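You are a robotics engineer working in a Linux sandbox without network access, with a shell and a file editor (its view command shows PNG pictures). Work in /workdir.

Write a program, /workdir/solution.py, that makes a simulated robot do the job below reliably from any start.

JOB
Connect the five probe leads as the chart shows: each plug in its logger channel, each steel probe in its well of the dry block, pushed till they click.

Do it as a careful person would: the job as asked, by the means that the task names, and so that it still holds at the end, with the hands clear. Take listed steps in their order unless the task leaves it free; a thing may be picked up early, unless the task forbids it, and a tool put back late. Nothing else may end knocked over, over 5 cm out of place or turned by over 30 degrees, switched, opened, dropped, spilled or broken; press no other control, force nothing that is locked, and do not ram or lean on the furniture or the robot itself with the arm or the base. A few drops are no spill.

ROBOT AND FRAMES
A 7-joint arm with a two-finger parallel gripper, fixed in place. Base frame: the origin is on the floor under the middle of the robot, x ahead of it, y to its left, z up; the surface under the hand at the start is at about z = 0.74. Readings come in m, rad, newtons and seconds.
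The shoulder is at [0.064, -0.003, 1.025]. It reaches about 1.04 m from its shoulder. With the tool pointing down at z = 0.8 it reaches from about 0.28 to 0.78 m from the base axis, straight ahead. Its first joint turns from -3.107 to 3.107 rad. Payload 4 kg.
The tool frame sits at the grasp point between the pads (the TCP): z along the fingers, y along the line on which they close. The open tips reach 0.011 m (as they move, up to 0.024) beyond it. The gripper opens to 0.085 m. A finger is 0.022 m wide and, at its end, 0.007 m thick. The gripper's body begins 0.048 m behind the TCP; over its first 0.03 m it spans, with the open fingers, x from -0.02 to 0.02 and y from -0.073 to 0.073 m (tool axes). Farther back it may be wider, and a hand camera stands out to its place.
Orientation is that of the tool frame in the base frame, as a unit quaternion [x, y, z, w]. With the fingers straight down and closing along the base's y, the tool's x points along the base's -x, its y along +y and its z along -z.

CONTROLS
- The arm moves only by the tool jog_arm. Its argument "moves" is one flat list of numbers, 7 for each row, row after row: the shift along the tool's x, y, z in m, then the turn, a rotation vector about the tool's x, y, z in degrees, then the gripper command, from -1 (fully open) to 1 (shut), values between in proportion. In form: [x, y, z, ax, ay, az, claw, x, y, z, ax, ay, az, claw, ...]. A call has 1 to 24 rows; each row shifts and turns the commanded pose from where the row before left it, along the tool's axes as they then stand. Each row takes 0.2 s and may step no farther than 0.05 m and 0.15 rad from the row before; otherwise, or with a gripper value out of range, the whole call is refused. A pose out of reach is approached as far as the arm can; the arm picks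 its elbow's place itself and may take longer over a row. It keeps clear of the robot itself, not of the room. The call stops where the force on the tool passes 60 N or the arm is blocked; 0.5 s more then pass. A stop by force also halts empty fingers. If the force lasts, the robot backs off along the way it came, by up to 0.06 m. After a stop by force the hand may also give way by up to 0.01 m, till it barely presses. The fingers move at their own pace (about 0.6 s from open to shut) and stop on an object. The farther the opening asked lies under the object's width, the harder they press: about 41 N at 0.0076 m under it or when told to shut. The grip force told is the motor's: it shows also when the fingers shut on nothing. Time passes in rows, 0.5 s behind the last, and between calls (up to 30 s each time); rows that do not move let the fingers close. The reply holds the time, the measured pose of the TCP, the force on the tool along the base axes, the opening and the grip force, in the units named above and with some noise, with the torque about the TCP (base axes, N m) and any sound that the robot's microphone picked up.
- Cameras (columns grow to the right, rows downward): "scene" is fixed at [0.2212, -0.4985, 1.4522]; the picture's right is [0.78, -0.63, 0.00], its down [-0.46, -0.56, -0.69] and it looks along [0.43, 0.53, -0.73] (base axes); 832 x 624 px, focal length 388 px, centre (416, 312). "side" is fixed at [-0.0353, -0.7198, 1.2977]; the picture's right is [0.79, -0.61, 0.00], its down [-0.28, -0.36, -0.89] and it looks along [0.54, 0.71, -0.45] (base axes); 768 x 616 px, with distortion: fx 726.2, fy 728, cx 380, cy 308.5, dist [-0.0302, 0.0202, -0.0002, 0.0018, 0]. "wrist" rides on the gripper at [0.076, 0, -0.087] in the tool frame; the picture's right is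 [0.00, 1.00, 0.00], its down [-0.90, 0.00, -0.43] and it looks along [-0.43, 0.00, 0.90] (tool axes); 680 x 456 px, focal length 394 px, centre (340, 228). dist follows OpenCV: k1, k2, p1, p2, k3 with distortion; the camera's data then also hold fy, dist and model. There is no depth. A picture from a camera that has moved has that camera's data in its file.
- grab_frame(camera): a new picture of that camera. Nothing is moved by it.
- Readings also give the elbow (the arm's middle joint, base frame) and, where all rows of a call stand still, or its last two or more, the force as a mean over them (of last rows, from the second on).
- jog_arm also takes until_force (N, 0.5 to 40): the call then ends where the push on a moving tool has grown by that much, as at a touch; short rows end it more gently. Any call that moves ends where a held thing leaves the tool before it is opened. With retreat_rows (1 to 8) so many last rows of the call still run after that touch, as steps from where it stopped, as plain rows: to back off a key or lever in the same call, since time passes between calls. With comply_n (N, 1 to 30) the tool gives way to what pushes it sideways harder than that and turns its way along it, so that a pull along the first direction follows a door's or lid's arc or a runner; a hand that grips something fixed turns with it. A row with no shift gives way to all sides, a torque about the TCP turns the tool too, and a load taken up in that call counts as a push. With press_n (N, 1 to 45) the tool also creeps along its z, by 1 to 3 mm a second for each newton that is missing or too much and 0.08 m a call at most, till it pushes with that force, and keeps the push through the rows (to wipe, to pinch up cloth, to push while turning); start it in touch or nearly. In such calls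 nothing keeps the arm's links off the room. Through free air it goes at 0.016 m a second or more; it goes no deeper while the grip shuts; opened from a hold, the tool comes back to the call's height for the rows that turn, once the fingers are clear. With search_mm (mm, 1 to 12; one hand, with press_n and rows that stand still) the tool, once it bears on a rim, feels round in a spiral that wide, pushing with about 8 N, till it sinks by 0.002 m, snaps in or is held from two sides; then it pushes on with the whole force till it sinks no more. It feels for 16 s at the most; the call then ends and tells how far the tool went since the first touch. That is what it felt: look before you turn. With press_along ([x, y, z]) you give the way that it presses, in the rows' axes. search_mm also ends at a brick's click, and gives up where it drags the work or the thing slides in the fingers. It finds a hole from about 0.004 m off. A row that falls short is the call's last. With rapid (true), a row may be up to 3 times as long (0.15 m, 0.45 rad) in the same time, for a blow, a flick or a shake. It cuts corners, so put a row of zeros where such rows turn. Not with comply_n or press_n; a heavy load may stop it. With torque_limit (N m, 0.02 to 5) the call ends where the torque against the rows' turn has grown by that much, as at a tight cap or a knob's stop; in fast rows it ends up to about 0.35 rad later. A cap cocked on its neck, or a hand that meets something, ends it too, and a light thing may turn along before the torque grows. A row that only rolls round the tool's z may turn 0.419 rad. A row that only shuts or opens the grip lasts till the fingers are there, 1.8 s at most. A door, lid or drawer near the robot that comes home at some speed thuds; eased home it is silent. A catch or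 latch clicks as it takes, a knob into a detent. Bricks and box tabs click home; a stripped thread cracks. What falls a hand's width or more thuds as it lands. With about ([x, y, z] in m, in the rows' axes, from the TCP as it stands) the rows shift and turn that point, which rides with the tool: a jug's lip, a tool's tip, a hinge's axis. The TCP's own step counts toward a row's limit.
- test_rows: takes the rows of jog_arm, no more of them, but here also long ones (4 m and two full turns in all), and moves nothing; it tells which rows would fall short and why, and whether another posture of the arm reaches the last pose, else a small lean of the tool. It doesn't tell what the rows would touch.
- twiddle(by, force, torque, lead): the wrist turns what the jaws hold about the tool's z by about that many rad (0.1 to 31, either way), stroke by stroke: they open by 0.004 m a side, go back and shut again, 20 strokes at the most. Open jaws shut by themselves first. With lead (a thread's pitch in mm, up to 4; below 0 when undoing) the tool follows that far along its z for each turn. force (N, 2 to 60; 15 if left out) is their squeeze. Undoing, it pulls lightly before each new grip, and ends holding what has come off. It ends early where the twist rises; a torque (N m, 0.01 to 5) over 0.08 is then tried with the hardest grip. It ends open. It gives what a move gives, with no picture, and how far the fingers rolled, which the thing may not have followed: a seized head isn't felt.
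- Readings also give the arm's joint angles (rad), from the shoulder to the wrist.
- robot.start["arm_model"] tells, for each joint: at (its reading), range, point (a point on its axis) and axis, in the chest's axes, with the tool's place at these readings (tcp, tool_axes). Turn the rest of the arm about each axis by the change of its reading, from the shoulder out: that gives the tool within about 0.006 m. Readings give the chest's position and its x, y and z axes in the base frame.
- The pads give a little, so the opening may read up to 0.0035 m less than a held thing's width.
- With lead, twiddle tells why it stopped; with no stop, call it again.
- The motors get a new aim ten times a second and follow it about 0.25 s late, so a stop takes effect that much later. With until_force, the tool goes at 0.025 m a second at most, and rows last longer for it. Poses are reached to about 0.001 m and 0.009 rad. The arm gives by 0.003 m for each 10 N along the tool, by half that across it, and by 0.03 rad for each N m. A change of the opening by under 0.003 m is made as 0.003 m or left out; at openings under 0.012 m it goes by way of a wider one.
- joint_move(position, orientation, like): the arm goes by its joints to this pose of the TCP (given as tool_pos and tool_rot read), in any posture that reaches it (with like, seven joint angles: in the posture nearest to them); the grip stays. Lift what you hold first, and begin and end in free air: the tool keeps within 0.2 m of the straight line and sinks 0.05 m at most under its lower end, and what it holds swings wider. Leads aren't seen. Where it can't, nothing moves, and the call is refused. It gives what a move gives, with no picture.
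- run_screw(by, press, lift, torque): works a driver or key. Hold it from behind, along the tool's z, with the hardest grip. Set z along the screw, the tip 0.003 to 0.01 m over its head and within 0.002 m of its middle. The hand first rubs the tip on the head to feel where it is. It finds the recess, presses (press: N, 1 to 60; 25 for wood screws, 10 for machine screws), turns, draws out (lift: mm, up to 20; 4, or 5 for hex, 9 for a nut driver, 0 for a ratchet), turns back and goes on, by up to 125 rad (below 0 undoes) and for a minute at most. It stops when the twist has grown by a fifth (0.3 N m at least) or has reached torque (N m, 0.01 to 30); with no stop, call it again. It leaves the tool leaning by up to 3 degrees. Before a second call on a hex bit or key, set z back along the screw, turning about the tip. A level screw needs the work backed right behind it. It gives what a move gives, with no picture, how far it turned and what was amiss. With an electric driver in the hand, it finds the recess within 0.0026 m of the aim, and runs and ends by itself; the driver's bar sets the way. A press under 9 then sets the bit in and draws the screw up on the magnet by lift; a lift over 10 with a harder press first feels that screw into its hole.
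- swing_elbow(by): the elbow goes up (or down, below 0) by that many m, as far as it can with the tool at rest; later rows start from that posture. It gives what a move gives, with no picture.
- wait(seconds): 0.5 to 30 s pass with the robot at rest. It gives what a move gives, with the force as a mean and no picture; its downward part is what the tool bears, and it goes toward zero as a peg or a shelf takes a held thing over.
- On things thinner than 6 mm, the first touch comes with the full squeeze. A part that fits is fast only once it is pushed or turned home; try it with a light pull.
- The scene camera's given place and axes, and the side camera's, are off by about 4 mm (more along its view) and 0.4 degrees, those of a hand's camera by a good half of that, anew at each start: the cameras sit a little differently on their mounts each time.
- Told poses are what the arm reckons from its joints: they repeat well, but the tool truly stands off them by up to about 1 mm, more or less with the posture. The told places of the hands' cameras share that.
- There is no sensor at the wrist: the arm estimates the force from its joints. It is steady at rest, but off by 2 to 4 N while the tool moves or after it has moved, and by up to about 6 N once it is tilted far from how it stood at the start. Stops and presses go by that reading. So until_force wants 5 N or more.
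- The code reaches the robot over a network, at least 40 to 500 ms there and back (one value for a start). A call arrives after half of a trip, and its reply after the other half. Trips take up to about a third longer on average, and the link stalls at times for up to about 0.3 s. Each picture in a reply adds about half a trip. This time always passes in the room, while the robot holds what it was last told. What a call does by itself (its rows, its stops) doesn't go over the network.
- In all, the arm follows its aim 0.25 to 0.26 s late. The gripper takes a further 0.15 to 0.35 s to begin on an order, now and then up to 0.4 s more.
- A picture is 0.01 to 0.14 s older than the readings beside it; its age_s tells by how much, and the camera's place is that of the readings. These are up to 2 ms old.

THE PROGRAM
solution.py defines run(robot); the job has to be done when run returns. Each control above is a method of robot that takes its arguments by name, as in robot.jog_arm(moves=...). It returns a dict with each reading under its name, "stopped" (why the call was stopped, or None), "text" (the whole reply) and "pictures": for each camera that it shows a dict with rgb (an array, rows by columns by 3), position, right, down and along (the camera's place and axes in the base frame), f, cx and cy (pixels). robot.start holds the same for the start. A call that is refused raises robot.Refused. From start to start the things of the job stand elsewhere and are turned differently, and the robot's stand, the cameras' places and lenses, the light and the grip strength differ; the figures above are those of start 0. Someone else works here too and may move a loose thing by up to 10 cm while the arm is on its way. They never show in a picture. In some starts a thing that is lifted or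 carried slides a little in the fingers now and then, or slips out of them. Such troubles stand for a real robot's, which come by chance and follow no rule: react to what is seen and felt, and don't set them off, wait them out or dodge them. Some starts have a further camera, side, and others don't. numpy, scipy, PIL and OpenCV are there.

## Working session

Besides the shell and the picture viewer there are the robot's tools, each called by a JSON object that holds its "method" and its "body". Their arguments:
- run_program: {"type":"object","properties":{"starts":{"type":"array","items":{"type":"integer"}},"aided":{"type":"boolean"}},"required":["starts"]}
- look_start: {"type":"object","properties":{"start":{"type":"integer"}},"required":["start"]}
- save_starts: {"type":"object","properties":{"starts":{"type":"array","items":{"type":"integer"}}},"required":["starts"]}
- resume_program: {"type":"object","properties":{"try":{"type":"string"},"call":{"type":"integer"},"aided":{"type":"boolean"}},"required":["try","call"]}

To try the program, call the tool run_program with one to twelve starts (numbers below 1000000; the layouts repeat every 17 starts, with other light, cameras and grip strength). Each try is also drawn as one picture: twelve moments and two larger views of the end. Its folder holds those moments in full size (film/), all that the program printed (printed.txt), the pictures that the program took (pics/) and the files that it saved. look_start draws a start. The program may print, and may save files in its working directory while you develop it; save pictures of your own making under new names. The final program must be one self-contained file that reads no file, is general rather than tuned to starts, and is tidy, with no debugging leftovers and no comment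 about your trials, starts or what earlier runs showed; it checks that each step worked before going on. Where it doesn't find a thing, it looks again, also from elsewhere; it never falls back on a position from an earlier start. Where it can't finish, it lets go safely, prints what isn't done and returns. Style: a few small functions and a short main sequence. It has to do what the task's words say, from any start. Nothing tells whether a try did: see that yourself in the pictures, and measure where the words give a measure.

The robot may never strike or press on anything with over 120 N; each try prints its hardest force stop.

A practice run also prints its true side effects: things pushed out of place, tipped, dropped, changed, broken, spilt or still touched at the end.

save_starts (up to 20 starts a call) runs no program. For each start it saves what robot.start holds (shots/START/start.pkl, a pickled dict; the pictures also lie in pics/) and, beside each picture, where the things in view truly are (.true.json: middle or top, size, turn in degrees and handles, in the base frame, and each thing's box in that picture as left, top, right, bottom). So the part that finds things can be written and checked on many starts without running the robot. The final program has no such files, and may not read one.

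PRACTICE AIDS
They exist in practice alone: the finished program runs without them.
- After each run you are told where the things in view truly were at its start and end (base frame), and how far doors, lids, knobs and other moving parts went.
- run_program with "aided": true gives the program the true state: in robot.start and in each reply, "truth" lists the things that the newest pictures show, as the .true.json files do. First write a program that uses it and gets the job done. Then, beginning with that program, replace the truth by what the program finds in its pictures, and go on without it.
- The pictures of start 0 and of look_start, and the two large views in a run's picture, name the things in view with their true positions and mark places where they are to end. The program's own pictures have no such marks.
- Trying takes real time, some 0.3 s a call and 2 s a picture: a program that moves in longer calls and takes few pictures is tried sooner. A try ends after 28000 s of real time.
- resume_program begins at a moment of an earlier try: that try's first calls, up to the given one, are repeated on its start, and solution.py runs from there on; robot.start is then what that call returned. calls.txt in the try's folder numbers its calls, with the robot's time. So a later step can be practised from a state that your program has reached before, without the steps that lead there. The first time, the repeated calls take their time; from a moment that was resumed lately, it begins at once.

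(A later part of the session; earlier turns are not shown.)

View /workdir/v/a.png

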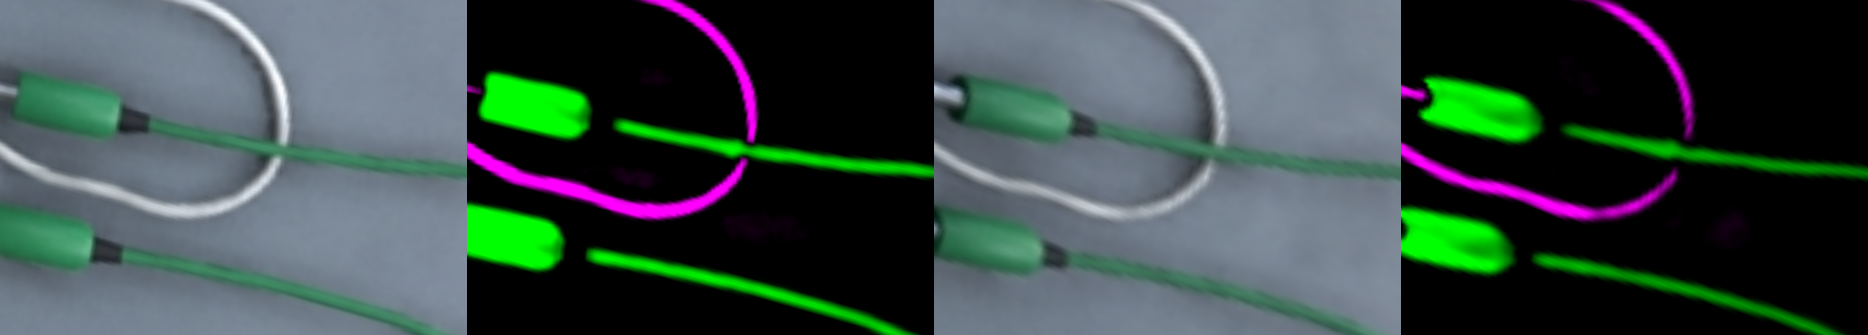

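```bash
cd /workdir && ls && wc -l src/*.py && cat src/a_base.py src/a_hand.py src/b_view.py
```

```text
S.py
_s.py
build.py
cal.pkl
collect.py
data.py
dbg.py
geo.py
last.sh
lg.sh
lib0.py
mont.py
mounts.pkl
ov.py
pics
pm.py
pv.py
runs
shots
solution.py
src
start0
t_box.py
t_cal.py
t_col.py
t_cov.py
t_crop.py
t_end.py
t_hold.py
t_top.py
t_x.py
v
x1.py
x2.py
x3.py
xlib.py
   88 src/a_base.py
   27 src/a_hand.py
  104 src/b_view.py
  135 src/c_boxes.py
   97 src/d_ends.py
   81 src/e_chart.py
  152 src/f_arm.py
  152 src/g_bench.py
   60 src/g_hold.py
  105 src/h_grasp.py
   71 src/i_carry.py
   91 src/j_seat.py
   82 src/k_main.py
 1245 total
"""Connects five probe leads: each plug to its logger channel, each probe to its dry block well.

The hand camera finds the two boxes and the lead ends. An end is gripped by its barrel from above, with the
camera on the cable side, so that pin and socket can both be seen between the fingers.
Lengths are in metres and angles in radians.
"""
from dataclasses import dataclass, replace
from itertools import permutations, product

import cv2
import numpy as np
from scipy.ndimage import map_coordinates
from scipy.optimize import least_squares, minimize
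from scipy.spatial.transform import Rotation

TABLE = 0.74
UP = np.array([0.0, 0.0, 1.0])
COLOURS = ("red", "yellow", "green", "blue", "white")
OTHER = {"plug": "probe", "probe": "plug"}

BARREL_LENGTH, BARREL_RADIUS, BOOT_LENGTH, PIN_RADIUS = 0.030, 0.007, 0.010, 0.003
PIN_LENGTH = {"plug": 0.010, "probe": 0.040}
RIMS = ((-0.0407, 0.00175), (-0.0306, 0.0035), (-0.0005, 0.007))

BOX_WIDTH, BOX_DEPTH = 0.2, 0.1
BOX_HEIGHT = {"plug": 0.087, "probe": 0.102}
SOCKET_Z, SOCKET_PITCH, SOCKET_RADIUS = TABLE + 0.042, 0.04, 0.0032

CHART_WIDTH, CHART_HEIGHT, CHART_FOOT, CHART_SLOPE = 0.42, 0.30, 0.006, np.radians(60)
CHART_ROWS, CHART_COLUMN, BAR_LENGTH = 0.222 - 0.03 * np.arange(5), 0.137, 0.193

CLEAR_HEIGHT, HANG_HEIGHT = TABLE + 0.31, TABLE + 0.62
HANG_OFFSET = 0.06
GRIP_BEHIND, GRIP_TILT, GRIP_OPENING = 0.02, 0.14, 0.026

CAMERA_PLACE = np.array([0.0755, 0.0, -0.0868])
CAMERA_AXES = np.array([[0.0, 1.0, 0.0], [-0.90283, 0.0, -0.43], [-0.43, 0.0, 0.90283]])


# ---------------------------------------------------------------- geometry

def unit(v):
    return v / np.linalg.norm(v, axis=-1, keepdims=True)


def heading(yaw, pitch=0.0):
    return np.array([np.cos(yaw) * np.cos(pitch), np.sin(yaw) * np.cos(pitch), np.sin(pitch)])


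def left_of(yaw):
    return heading(yaw + np.pi / 2)


def yaw_of(v):
    return np.arctan2(v[1], v[0])


def nearest_turn(angle, to):
    return to + (angle - to + np.pi) % (2 * np.pi) - np.pi


def at_height(point, z):
    return np.concatenate([np.asarray(point)[..., :2], np.full(np.shape(point)[:-1] + (1,), z)], axis=-1)


def flat_distance(a, b):
    return np.linalg.norm((np.asarray(a) - b)[..., :2], axis=-1)


def sample(image, uv):
    return map_coordinates(image, [uv[..., 1], uv[..., 0]], order=1, mode="nearest")


def blur(image, sigma):
    return cv2.GaussianBlur(image, (0, 0), sigma)


def ramp(x, low, high):
    return np.clip((x - low) / (high - low), 0, 1)


def climb(score, start, steps):
    """The nearby maximum of score, and the score there."""
    start, steps = np.asarray(start, float), np.asarray(steps, float)
    simplex = np.vstack([np.zeros(len(steps)), np.eye(len(steps))])
    best = minimize(lambda u: -score(start + u * steps), simplex[0], method="Nelder-Mead",
                    options={"initial_simplex": simplex, "xatol": 0.02, "fatol": 1e-4})
    return start + best.x * steps, -best.fun
# ---------------------------------------------------------------- the hand's shape

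def finger_reach(opening):
    return np.interp(opening, [0.026, 0.055, 0.085], [0.024, 0.020, 0.011])


def hand_parts(opening):
    """The hand as convex parts in the tool frame, each given by two level rectangles (x0, x1, y0, y1, z)."""
    gap, tip, knuckle = opening / 2, finger_reach(opening), np.interp(opening, [0.024, 0.085], [0.065, 0.074])
    finger = [[(-0.011, 0.011, gap, gap + 0.007, tip), (-0.012, 0.012, gap, gap + 0.014, tip - 0.039)],
              [(-0.02, 0.02, gap + 0.002, gap + 0.014, tip - 0.039), (-0.02, 0.02, 0.005, 0.02, -0.08)],
              [(-0.014, 0.014, gap + 0.003, gap + 0.029, tip - 0.044), (-0.014, 0.014, 0.02, knuckle, -0.065)],
              [(-0.02, 0.02, 0.02, knuckle, -0.065), (-0.038, 0.038, 0, 0.05, -0.095)]]
    body = [[(-0.038, 0.038, -0.038, 0.038, -0.095), (-0.048, 0.048, -0.048, 0.048, -0.3)],
            [(-0.057, -0.035, -0.017, 0.017, z) for z in (-0.082, -0.115)],
            [(0.063, 0.098, -0.017, 0.017, z) for z in (-0.082, -0.118)],
            [(0.035, 0.08, -0.045, 0.045, z) for z in (-0.135, -0.165)]]
    parts = np.array([[[(x, y, r[4]) for x, y in ((r[0], r[2]), (r[1], r[2]), (r[1], r[3]), (r[0], r[3]))] for r in part]
                      for part in finger + finger + body])
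    parts[:len(finger), ..., 1] *= -1
    return parts


def hand_points(opening):
    """Points along the edges of the hand's parts, in the tool frame."""
    rings = np.linspace(*hand_parts(opening).swapaxes(0, 1), 6)
    return np.linspace(rings, np.roll(rings, 1, axis=2), 3, endpoint=False).reshape(-1, 3)
# ---------------------------------------------------------------- pictures

@dataclass
class Lens:
    """What is learnt about the hand camera: its shift and turn on the mount, and the colour of the table in it."""
    mount: np.ndarray
    table_colour: np.ndarray


class View:
    """A picture of the hand camera, with the tool's pose."""
    HUES = {"red": (30, 18), "yellow": (76, 14), "green": (168, 25), "blue": (256, 11), "teal": (233, 10)}

    def __init__(self, picture, lens, opening):
        self.rgb = picture["rgb"].astype(np.float32)
        self.grey = self.rgb.mean(axis=2)
        self.f, self.centre = picture["f"], np.array([picture["cx"], picture["cy"]]) - 0.5
        told = np.array([picture["right"], picture["down"], picture["along"]])
        self.tool_axes = Rotation.from_matrix(told.T @ CAMERA_AXES).as_matrix()
        self.tool_place = picture["position"] - self.tool_axes @ CAMERA_PLACE
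        self.opening = opening
        self.use(lens)

    def use(self, lens):
        self.lens, self.masks = lens, {}
        self.place = self.from_tool(CAMERA_PLACE + lens.mount[:3])
        self.axes = Rotation.from_rotvec(lens.mount[3:]).as_matrix() @ CAMERA_AXES @ self.tool_axes.T
        return self

    def from_tool(self, points):
        return self.tool_place + points @ self.tool_axes.T

    def project(self, points):
        q = (points - self.place) @ self.axes.T
        return q[..., :2] / np.maximum(q[..., 2:], 1e-3) * self.f + self.centre

    def ray(self, uv):
        xy = (np.asarray(uv, float) - self.centre) / self.f
        return np.concatenate([xy, np.ones_like(xy[..., :1])], axis=-1) @ self.axes

    def on_level(self, uv, z):
        ray = self.ray(uv)
        return self.place + ray * (z - self.place[2]) / np.minimum(ray[..., 2:], -1e-3)

    def pixels_per_metre(self, point):
        return self.f / ((point - self.place) @ self.axes[2])

    def contains(self, uv, margin=0):
        return np.all((uv >= margin) & (uv <= np.array(self.grey.shape[::-1]) - 1 - margin), axis=-1)

    def warp(self, image, points):
        """The image's values at a grid of points in the room; zero outside the picture."""
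        uv = self.project(points).astype(np.float32)
        return cv2.remap(image, uv[..., 0], uv[..., 1], cv2.INTER_LINEAR)

    def clear_of(self, solids):
        """1 where the picture shows neither the fingers nor one of the solids (each given by its corners)."""
        clear = np.ones(self.grey.shape, np.uint8)
        for corners in [*self.from_tool(hand_parts(self.opening)[:8].reshape(-1, 8, 3)), *solids]:
            ahead = np.linspace(corners[:, None], corners, 12).reshape(-1, 3)
            ahead = ahead[(ahead - self.place) @ self.axes[2] > 0.01]
            if len(ahead):
                cv2.fillConvexPoly(clear, cv2.convexHull(np.int32(self.project(ahead))), 0)
        return cv2.erode(clear, np.ones((7, 7)))

    def hue_and_saturation(self):
        if "hue" not in self.masks:
            r, g, b = np.moveaxis(blur(self.rgb, 0.7) / self.lens.table_colour.astype(np.float32), 2, 0)
            u, v = r - g, (r + g - 2 * b) / 3 ** 0.5
            self.masks["hue"] = np.degrees(np.arctan2(v, u)), np.hypot(u, v) / (r + g + b + 0.15)
        return self.masks["hue"]

    def mask(self, colour):
        """How much each pixel shows that colour, from 0 to 1. White is what stands out narrow, bright and pale."""
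        if colour not in self.masks:
            hue, saturation = self.hue_and_saturation()
            if colour == "white":
                size = int(0.026 * self.f / (self.place[2] - TABLE)) * 2 + 1
                ground = np.float32(cv2.medianBlur(np.uint8(self.grey), size))
                self.masks[colour] = ramp(blur(self.grey, 0.7) / (ground + 5), 1.05, 1.4) * ramp(saturation, 0.14, 0.09)
            else:
                middle, width = self.HUES[colour]
                off = np.abs((hue - middle + 180) % 360 - 180)
                self.masks[colour] = ramp(saturation, 0.06, 0.22) * ramp(off, width + 5, width - 5)
        return self.masks[colour]

    def table_likeness(self):
        if "table" not in self.masks:
            ratios = blur(self.rgb, 1.5) / self.lens.table_colour.astype(np.float32)
            self.masks["table"] = ramp(self.hue_and_saturation()[1], 0.09, 0.04) * ramp(ratios.mean(axis=2), 0.45, 0.75)
        return self.masks["table"]


def table_colour(views):
    """The typical colour of the greyish, well lit pixels."""
    rgb = np.vstack([blur(v.rgb, 2)[:270:4, ::4].reshape(-1, 3) for v in views])
    grey = rgb.mean(axis=1)
    return np.median(rgb[(grey > 75) & (grey < 190) & (np.ptp(rgb, axis=1) < 0.35 * grey)], axis=0)


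def grid(origin, across, along, half_across, half_along, step):
    """Points in rows and columns round origin; columns run across."""
    a, b = (np.arange(-round(h / step), round(h / step) + 1) * step for h in (half_across, half_along))
    return origin + a[None, :, None] * across + b[:, None, None] * along
```

```bash
cd /workdir && cat src/f_arm.py src/g_bench.py
```

```text
# ---------------------------------------------------------------- the arm

@dataclass
class Pose:
    """The tool: its -x points along yaw, tilt leans the fingers that way and roll turns them about that line."""
    place: np.ndarray
    yaw: float
    tilt: float = 0.0
    roll: float = 0.0

    @staticmethod
    def of(place, axes, near):
        yaw, roll, lean_back = Rotation.from_matrix(axes * [-1, 1, -1]).as_euler("ZXY")
        return Pose(place, nearest_turn(yaw, near), -lean_back, roll)

    @property
    def axes(self):
        return Rotation.from_euler("ZXY", [self.yaw, self.roll, -self.tilt]).as_matrix() * [-1, 1, -1]

    def shifted(self, by):
        return replace(self, place=self.place + by)

    def at_height(self, z):
        return replace(self, place=at_height(self.place, z))

    def from_tool(self, points):
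        return self.place + points @ self.axes.T


class Mishap(Exception):
    """A step did not work."""


class Arm:
    """The robot's controls in terms of poses. Yaw is counted on through full turns, as the last joint is."""
    UPPER_ARM, FOREARM, WRIST_TO_TOOL = 0.4208, 0.3143, 0.3095

    def __init__(self, robot):
        self.robot, self.reading, self.claw, self.snaps = robot, robot.start, -1.0, 0
        self.shoulder = robot.start["chest position"] + at_height(robot.start["arm_model"]["point"][0], 0)

    @property
    def pose(self):
        place, axes = np.array(self.reading["tool_pos"]), Rotation.from_quat(self.reading["tool_rot"]).as_matrix()
        return Pose.of(place, axes, self.azimuth(place) + self.reading["joint angles"][6] - np.pi)

    @property
    def force(self):
        return np.array(self.reading["wrist_force"])

    @property
    def opening(self):
        return self.reading["opening"]

    def azimuth(self, place):
        return yaw_of(place - self.shoulder)

    def polar(self, radius, azimuth, z):
        return at_height(self.shoulder + radius * heading(azimuth), z)

    def reaches(self, pose):
        """Whether the wrist is within reach, and its bend within range, with the elbow up."""
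        fingers = pose.axes[:, 2]
        wrist = pose.place - self.WRIST_TO_TOOL * fingers - self.shoulder
        span = np.linalg.norm(wrist)
        if not 0.255 < span < 0.722:
            return False
        elbow = np.arccos((span ** 2 + self.FOREARM ** 2 - self.UPPER_ARM ** 2) / (2 * span * self.FOREARM))
        return heading(yaw_of(wrist), np.arcsin(wrist[2] / span) - elbow) @ fingers > np.cos(1.85)

    def leaned(self, pose):
        """The pose, with the fingers leaning away from the shoulder as little as brings it within reach."""
        for lean in np.arange(0, 1.1, 0.02):
            axes = Rotation.from_rotvec(-lean * left_of(self.azimuth(pose.place))).as_matrix() @ pose.axes
            if self.reaches(Pose.of(pose.place, axes, pose.yaw)):
                return Pose.of(pose.place, axes, pose.yaw)
        return pose

    def wound(self, pose, near=None):
        """The pose with the count of turns that suits the last joint, and if that allows, is close to near."""
        def cost(yaw):
            last_joint = yaw - self.azimuth(pose.place) + np.pi
            return 8 * max(abs(last_joint) - 2.9, 0) + 0.4 * abs(yaw - (self.pose.yaw if near is None else near))

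        return replace(pose, yaw=min(pose.yaw + 2 * np.pi * np.arange(-3, 4), key=cost))

    def eased(self, yaw, place):
        """The yaw closest to this one and to the present one that leaves the last joint well inside its range."""
        return np.clip(nearest_turn(yaw, self.pose.yaw), self.azimuth(place) - 2 * np.pi + 0.4, self.azimuth(place) - 0.4)

    def between(self, start, goal, step, swing=False):
        """Poses a row apart from start to goal: along a straight line, or swinging round the shoulder."""
        ends = np.array([[*p.place, p.yaw, p.tilt, p.roll, flat_distance(p.place, self.shoulder), self.azimuth(p.place)]
                         for p in (start, goal)])
        change = ends[1] - ends[0]
        length = np.linalg.norm([change[2], change[6], change[7] * ends[:, 6].max()] if swing else change[:3])
        count = int(max(length / step, np.abs(change[3:6]).sum() / 0.14)) + 1
        return [Pose(self.polar(v[6], v[7], v[2]) if swing else v[:3], *v[3:6])
                for v in np.linspace(*ends, count + 1)[1:]]

    def jog(self, rows, **options):
        """Runs the rows; False if they were stopped."""
        for first in range(0, len(rows), 24):
            moves = [value for row in rows[first:first + 24] for value in (*map(float, row), self.claw)]
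            self.reading = self.robot.jog_arm(moves=moves, **options)
            self.snaps += "snap" in str(self.reading.get("heard"))
            if self.reading["stopped"]:
                return False
        return True

    def go(self, *goals, step=0.045, **options):
        """Goes straight through the goals; False if it was stopped."""
        poses = [self.pose]
        for goal in goals:
            poses += self.between(poses[-1], goal, step)
        return self.jog([[*(b.place - a.place) @ a.axes, *Rotation.from_matrix(a.axes.T @ b.axes).as_rotvec(degrees=True)]
                         for a, b in zip(poses, poses[1:])], **options)

    def fly(self, *goals, step=0.04, swing=False):
        """Goes through free air, leaning where the reach asks for it."""
        poses = [self.pose]
        for goal in goals:
            poses += self.between(poses[-1], goal, step, swing)
        if not self.go(*map(self.leaned, poses[1:])):
            raise Mishap(f"the arm was stopped on its way ({self.reading['stopped']})")

    def travel(self, goal):
        """Goes up over everything on the table, round to the goal and down to it."""
        height = max(goal.place[2], CLEAR_HEIGHT)
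        if self.pose.place[2] < CLEAR_HEIGHT - 0.01:
            self.fly(self.pose.at_height(CLEAR_HEIGHT))
        self.fly(goal.at_height(height), goal, swing=True)

    def take_stance(self):
        """Brings the arm into the posture that all later moves start from: elbow up, hand high."""
        self.fly(self.pose.at_height(max(self.pose.place[2], TABLE + 0.38)))
        azimuth = self.azimuth(self.pose.place)
        pose = Pose(self.polar(0.33, azimuth, TABLE + 0.38), azimuth - 0.4)
        self.reading = self.robot.joint_move(position=pose.place.tolist(), like=[azimuth, 0.1, 0, 1.7, 0, 1.3, 2.7],
                                             orientation=Rotation.from_matrix(pose.axes).as_quat().tolist())

    def settle(self, goal):
        for _ in range(3):
            if np.abs(self.pose.place - goal.place).max() > 0.0005:
                self.go(goal)

    def open_to(self, width):
        self.claw = 1 - 2 * float(width) / 0.085
        self.jog([np.zeros(6)])

    def view(self, lens):
        return View(self.robot.grab_frame(camera="wrist")["pictures"]["wrist"], lens, self.opening)
# ---------------------------------------------------------------- looking over the bench

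class Bench:
    """What has been found on the table, and which ends are seated so far."""

    def __init__(self):
        self.lens = Lens(np.zeros(6), np.ones(3))
        self.boxes, self.chart, self.wiring, self.edge = {}, None, {}, None
        self.patterns, self.seated, self.views = {}, set(), []

    @property
    def facing(self):
        return yaw_of(sum(heading(box.yaw) for box in self.boxes.values()))

    def at(self, left, behind, z=TABLE):
        """A place reckoned from the middle between the two rows of sockets."""
        middle = np.mean([box.middle for box in self.boxes.values()], axis=0)
        return at_height(middle + np.multiply.outer(left, left_of(self.facing)) + np.multiply.outer(behind, heading(self.facing)), z)

    def socket(self, colour, kind):
        return self.boxes[kind].socket(self.wiring[colour, kind])

    def solids(self):
        return [thing.corners() for thing in (*self.boxes.values(), self.chart)]

    def clearance(self, points):
        return np.min([thing.distance(points) for thing in (*self.boxes.values(), self.chart)], axis=0)

    def inside_edge(self, points):
        place, yaw = self.edge
        return (points - place) @ heading(yaw)


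def look_at(arm, bench, point, height, yaw=None):
    """A view from that height with the point in the part of the picture above the fingers."""
    yaw = arm.eased(arm.azimuth(point) if yaw is None else yaw, point)
    place = point + heading(yaw) * (CAMERA_PLACE[0] - 0.25 * (height - CAMERA_PLACE[2] - point[2]))
    arm.travel(Pose(arm.polar(max(flat_distance(place, arm.shoulder), 0.28), arm.azimuth(place), height), yaw))
    return arm.view(bench.lens)


def facing_pose(arm, box, ahead, z):
    """A pose in front of a box's sockets that the last joint is at ease with."""
    place = at_height(box.middle - ahead * heading(box.yaw), z)
    return Pose(place, arm.eased(box.yaw, place), 0.1)


def find_box(arm, bench, takes, near):
    """Finds a box's sockets round near; returns the views of them."""
    for left, behind in ((0, 0), (0, -0.06), (0.08, 0), (-0.08, 0), (0, 0.08), (0.16, -0.04), (-0.16, -0.04)):
        guess = Box(takes, near + left * left_of(arm.azimuth(near)) + behind * heading(arm.azimuth(near)), arm.azimuth(near))
        arm.travel(facing_pose(arm, guess, 0.07, TABLE + 0.26))
        views = [arm.view(bench.lens)]
        box = find_socket_row(views, takes, guess.middle, 0.11)
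        if box and (teal_share(views[0], box) > 0.2) == (takes == "probe"):
            arm.fly(facing_pose(arm, box, 0.05, TABLE + 0.16))
            views.append(arm.view(bench.lens))
            if len({index for _, index, _ in sightings(views, box, 0.007)}) >= 4:
                bench.boxes[takes] = box
                return views
    raise Mishap(f"the sockets for the {takes}s were not found")


def find_boxes(arm, bench):
    """Finds both boxes, and from their sockets how the camera sits on its mount."""
    for radius in (0.33, 0.5):
        views = [look_at(arm, bench, arm.polar(radius + 0.05, azimuth, TABLE), TABLE + 0.38) for azimuth in (1.1, 0.4, -0.3)]
        bench.lens.table_colour = table_colour(views)
        teal = find_teal_patch(views)
        if teal is not None:
            break
    else:
        raise Mishap("the dry block was not found")
    views += find_box(arm, bench, "probe", at_height(teal - 0.05 * heading(arm.azimuth(teal)), SOCKET_Z))
    views += find_box(arm, bench, "plug", bench.boxes["probe"].socket(-3.6))
    boxes = list(bench.boxes.values())
    for reach in (0.007, 0.003):
        boxes, bench.lens = adjust(boxes, [sightings(views, box, reach) for box in boxes], bench.lens)
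        views = [view.use(bench.lens) for view in views]
    bench.boxes = {box.takes: box for box in boxes}
    bench.patterns = {box.takes: top_pattern(look_at(arm, bench, box.middle, TABLE + 0.25, box.yaw), box) for box in boxes}


def check_box(arm, bench, takes):
    """Notes where a box stands now; returns a near view of it."""
    for height in (0.25, 0.4, 0.25, 0.45, 0.25):
        view = look_at(arm, bench, bench.boxes[takes].middle, TABLE + height, bench.boxes[takes].yaw)
        box = follow_box(view, bench.boxes[takes], bench.patterns[takes])
        if box:
            near = height < 0.3 and flat_distance(box.middle, bench.boxes[takes].middle) < 0.02
            bench.boxes[takes] = box
            if near:
                return view
    raise Mishap(f"the box for the {takes}s was lost from sight")


def study_chart(arm, bench):
    for left, behind, height in ((0, 0, 0.33), (0, 0.04, 0.38), (0.07, -0.03, 0.33), (-0.07, -0.03, 0.33),
                                 (0.14, 0, 0.38), (-0.14, 0, 0.38), (0, -0.06, 0.42)):
        yaw = min(bench.facing, arm.azimuth(bench.at(left, behind)) - 0.1)
        place = bench.at(left, behind, TABLE + height) + (bench.facing - yaw) * 0.25 * left_of(yaw)
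        arm.travel(arm.wound(Pose(place, yaw, 0.62)))
        found = read_chart(arm.view(bench.lens))
        if found:
            bench.chart, bench.wiring = found
            return
    raise Mishap("the chart could not be read")


def top_view(bench, views, image_of, points):
    """The mean, over the views that show each point, of what image_of makes of them; NaN where none does."""
    weights = [view.warp(np.float32(view.clear_of(bench.solids())), points)
               / np.linalg.norm(points - view.place, axis=-1) ** 4 for view in views]
    total = sum(weights)
    return sum(w * view.warp(image_of(view), points) for w, view in zip(weights, views)) / np.where(total, total, np.nan)


def find_front_edge(bench):
    """The line in front of the boxes where the table's colour ends: a place on it and the way inward."""
    best = (-np.inf, None)
    for yaw in bench.facing + np.radians(np.arange(-20, 21, 2)):
        points = grid(bench.at(0, -0.2), left_of(yaw), heading(yaw), 0.45, 0.15, 0.005)
        likeness = top_view(bench, bench.views, View.table_likeness, points)
        steps = np.nansum(likeness[4:] - likeness[:-4], axis=1)
        best = max(best, (steps.max(), (points[steps.argmax() + 3, 90], yaw)), key=lambda found: found[0])
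    return best[1]


def survey(arm, bench, wider=False):
    """Takes new views of the table beside and in front of the boxes."""
    stations = [(0.36, 0.1), (0.33, -0.08), (0, -0.1), (-0.33, -0.08), (-0.36, 0.1)]
    if wider:
        stations = [(0.4, 0.25), (0.5, 0.05), (0.2, 0.1), (0.15, -0.12), (-0.15, -0.12), (-0.2, 0.1), (-0.5, 0.05), (-0.4, 0.25)]
    if (arm.pose.place - bench.at(0, 0)) @ left_of(bench.facing) < 0:
        stations.reverse()
    arm.open_to(0.085)
    bench.views = bench.views * wider + [look_at(arm, bench, bench.at(*station), CLEAR_HEIGHT) for station in stations]
    bench.edge = bench.edge or find_front_edge(bench)


def loose_ends(bench, colour, views):
    """The ends of that lead that lie on the table, the clearest first."""
    groups = []
    found = [end for view in views for end in find_ends(view, colour, view.clear_of(bench.solids()))]
    for end in sorted(found, key=lambda e: -e.quality):
        group = next((g for g in groups if flat_distance(g[0].middle, end.middle) < 0.013), None)
        if group:
            group.append(end)
        elif bench.inside_edge(end.middle) > -0.02 and bench.clearance(end.middle) > 0:
            groups.append([end])
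    ends = [replace(g[0], quality=sum(e.quality for e in g), long_pin=sum((e.long_pin for e in g), ())) for g in groups]
    return sorted(ends, key=lambda e: -e.quality)
```

```bash
cd /workdir && cat src/g_hold.py src/h_grasp.py
```

```text
# ---------------------------------------------------------------- an end in the fingers

@dataclass
class Hold:
    """An end in the fingers: the front of its barrel in the tool frame, and the tool's tilt at which it lies level."""
    colour: str
    kind: str
    front: np.ndarray
    tilt: float

    def pose_for(self, tip, yaw, tilt):
        """The tool's pose that puts the pin's tip at that place."""
        pose = Pose(np.zeros(3), yaw, tilt)
        return replace(pose, place=tip - pose.from_tool(self.point(PIN_LENGTH[self.kind], 0)))

    def point(self, ahead, out, turn=0.0):
        """In the tool frame: ahead of the barrel's front, and out from its axis at that turn from the top."""
        forward, left, up = Pose(np.zeros(3), 0, self.tilt).axes
        ahead, out, turn = (np.asarray(x)[..., None] for x in (ahead, out, turn))
        return self.front + ahead * forward + out * (np.cos(turn) * up + np.sin(turn) * left)


def unrolled(view, hold, image, aheads, radius):
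    """The image along the top of the held end: a row for each of aheads."""
    return view.warp(image, view.from_tool(hold.point(aheads[:, None], radius, np.linspace(-0.85, 0.85, 15))))


def peak(values):
    """The index of the maximum, with its fraction."""
    top = np.clip(values.argmax(), 1, len(values) - 2)
    before, middle, after = values[top - 1:top + 2]
    return top + np.clip((before - after) / min(2 * (before - 2 * middle + after), -1e-9), -1, 1)


def measure_hold(view, hold):
    """The hold as the picture shows it, from the two edges of the black boot and the front of the barrel."""
    step = 0.00025
    aheads = np.arange(-0.012, 0.012, step)
    light = np.log(view.rgb.max(axis=2) + 10)
    rear, neck = (np.gradient(blur(unrolled(view, hold, light, aheads + ahead, radius), 1.2).mean(axis=1))
                  for ahead, radius in RIMS[:2])
    boot = np.argmax(cv2.dilate(neck, np.ones((13, 1))).ravel() - rear)
    near = np.abs(np.arange(len(aheads)) - boot) <= 7
    tint = view.grey if hold.colour == "white" else view.mask(hold.colour) * np.ptp(view.rgb, axis=2)
    fall, change = (np.gradient(blur(unrolled(view, hold, image, aheads + RIMS[2][0], RIMS[2][1]), 1.2), axis=0)
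                    for image in (tint, view.rgb))
    nose = np.abs(np.arange(len(aheads)) - np.median(fall, axis=1).argmin()) <= 5
    edges = [peak(-rear * near), peak(neck * near), peak(np.median(np.linalg.norm(change, axis=2), axis=1) * nose)]
    rims = np.array(RIMS).T
    rows = view.project(view.from_tool(hold.point(rims[0] + aheads[0] + np.array(edges) * step, rims[1])))[:, 1]

    def changed(x):
        turned = replace(hold, tilt=hold.tilt + x[2])
        return replace(turned, front=hold.front + hold.point(-GRIP_BEHIND, 0) - turned.point(-GRIP_BEHIND, 0) + [x[0], 0, x[1]])

    def misses(x):
        return np.r_[(view.project(view.from_tool(changed(x).point(*rims)))[:, 1] - rows) / 0.5, x / [0.002, 0.001, 0.1]]

    view.rows = rows
    return changed(least_squares(misses, np.zeros(3), x_scale=0.001).x)
# ---------------------------------------------------------------- taking hold

@dataclass
class Grasp:
    """A way to take an end. It is direct if the end, held so, can go into its socket."""
    end: End
    pose: Pose
    direct: bool
    cost: float


def grip_pose(end, turn, tilt, roll):
    """The fingers astride the barrel with their tips just above the table, and how far along them the barrel lies."""
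    pose = Pose(np.zeros(3), end.yaw + turn, tilt, roll)
    point = end.middle - heading(end.yaw) * (GRIP_BEHIND - BARREL_LENGTH / 2)
    depth = (point[2] - TABLE - 0.001 + pose.from_tool(hand_points(GRIP_OPENING))[:, 2].min()) / pose.axes[2, 2]
    return replace(pose, place=point - depth * pose.axes[:, 2]), depth


def plan_grasp(arm, bench, end):
    """The best way to take the end, or None."""
    hand, found = hand_points(GRIP_OPENING), []
    for turn, tilt, roll in product((0, np.pi), (GRIP_TILT, 0.25, 0.36, 0.48, 0, -0.15, -0.3, -0.45),
                                    (0, 0.08, -0.08, 0.16, -0.16, 0.25, -0.25)):
        pose, depth = grip_pose(end, turn, tilt, roll)
        room = bench.clearance(pose.from_tool(hand)).min()
        if room > 0.003 and depth < 0.026 and arm.reaches(pose) and flat_distance(pose.place, arm.shoulder) > 0.18:
            direct = turn == 0 and tilt >= GRIP_TILT and depth < 0.0225
            cost = 3 * (not direct) + 300 * abs(depth - 0.0195) + 100 * max(0.01 - room, 0)
            found.append(Grasp(end, arm.wound(pose, arm.azimuth(pose.place) - np.pi), direct, cost))
    return min(found, key=lambda grasp: grasp.cost, default=None)


def clutter(view, colour):
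    """How much each pixel shows a lead of another colour."""
    return np.max([view.mask(c) for c in COLOURS if c != colour], axis=0)


def crowding(bench, views, end):
    """How much of other leads lies on the end or where the fingers come down."""
    points = grid(end.middle, left_of(end.yaw), heading(end.yaw), 0.022, 0.025, 0.001)
    return np.nan_to_num(top_view(bench, views, lambda view: clutter(view, end.colour), points)).mean()


def covering(bench, views, colour):
    """How clearly another lead lies across this one: its colour shows in a gap of this one's."""
    shifts = [np.int32(np.round(gap * heading(turn)[:2])) for turn in np.arange(8) * np.pi / 8 for gap in (4, 7)]
    clearest = 0
    for view in views:
        own, other = view.mask(colour) * view.clear_of(bench.solids()), np.maximum(clutter(view, colour) - view.mask(colour), 0)
        between = np.max([np.minimum(np.roll(own, s, (0, 1)), np.roll(own, -s, (0, 1))) for s in shifts], axis=0)
        on_table = bench.inside_edge(view.on_level(np.argwhere(between * other > 0.4)[:, ::-1], TABLE)) > 0
        clearest = max(clearest, on_table.sum())
    return clearest


def look_closely(arm, bench, grasp):
    """The grasp planned anew from a view of the end from just above."""
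    for _ in range(3):
        arm.travel(grasp.pose.shifted(0.11 * UP))
        view = arm.view(bench.lens)
        ends = find_ends(view, grasp.end.colour, view.clear_of(bench.solids()))
        end = min(ends, key=lambda e: flat_distance(e.middle, grasp.end.middle), default=None)
        if end is None or flat_distance(end.middle, grasp.end.middle) > 0.02:
            raise Mishap(f"an end of the {grasp.end.colour} lead is not where it was seen")
        before, grasp = grasp, plan_grasp(arm, bench, replace(end, long_pin=grasp.end.long_pin + end.long_pin * 2))
        if grasp is None:
            raise Mishap(f"an end of the {end.colour} lead is out of the fingers' reach")
        if heading(grasp.pose.yaw) @ heading(before.pose.yaw) > 0.95:
            return replace(grasp, pose=replace(grasp.pose, yaw=nearest_turn(grasp.pose.yaw, before.pose.yaw)))
    raise Mishap(f"the views of the {grasp.end.colour} lead do not agree")


def kind_of(bench, end):
    for kind in OTHER:
        if (end.colour, kind) in bench.seated:
            return OTHER[kind]
    return "probe" if np.median(end.long_pin or [0]) > 0.017 else "plug"


def check_held(arm):
    if abs(arm.opening - 2 * BARREL_RADIUS) > 0.002:
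        raise Mishap("the fingers do not hold a barrel")


def pick_up(arm, bench, grasp):
    """Takes the end off the table; returns the grasp as it was made, and the hold."""
    arm.open_to(GRIP_OPENING)
    grasp = look_closely(arm, bench, grasp)
    end, goal = grasp.end, grasp.pose
    if arm.go(goal.shifted(0.016 * UP), step=0.01, until_force=9):
        arm.settle(goal.shifted(0.016 * UP))
        arm.go(goal, step=0.004, until_force=7)
    if arm.pose.place[2] > goal.place[2] + 0.003:
        raise Mishap(f"the fingers met something above the {end.colour} lead")
    arm.open_to(0)
    check_held(arm)
    taken = arm.pose
    front = (end.middle + heading(end.yaw) * BARREL_LENGTH / 2 - taken.place) @ taken.axes * [1, 0, 1]
    arm.go(taken.shifted(0.02 * UP), step=0.007)
    if grasp.direct:
        view = arm.view(bench.lens)
        in_hand = long_pin_contrast(view, np.ones_like(view.grey), view.from_tool(front) - heading(taken.yaw) * BARREL_LENGTH / 2, taken.yaw)
        end = replace(end, long_pin=end.long_pin + in_hand * 2)
    return replace(grasp, pose=taken), Hold(end.colour, kind_of(bench, end), front, taken.tilt)
```

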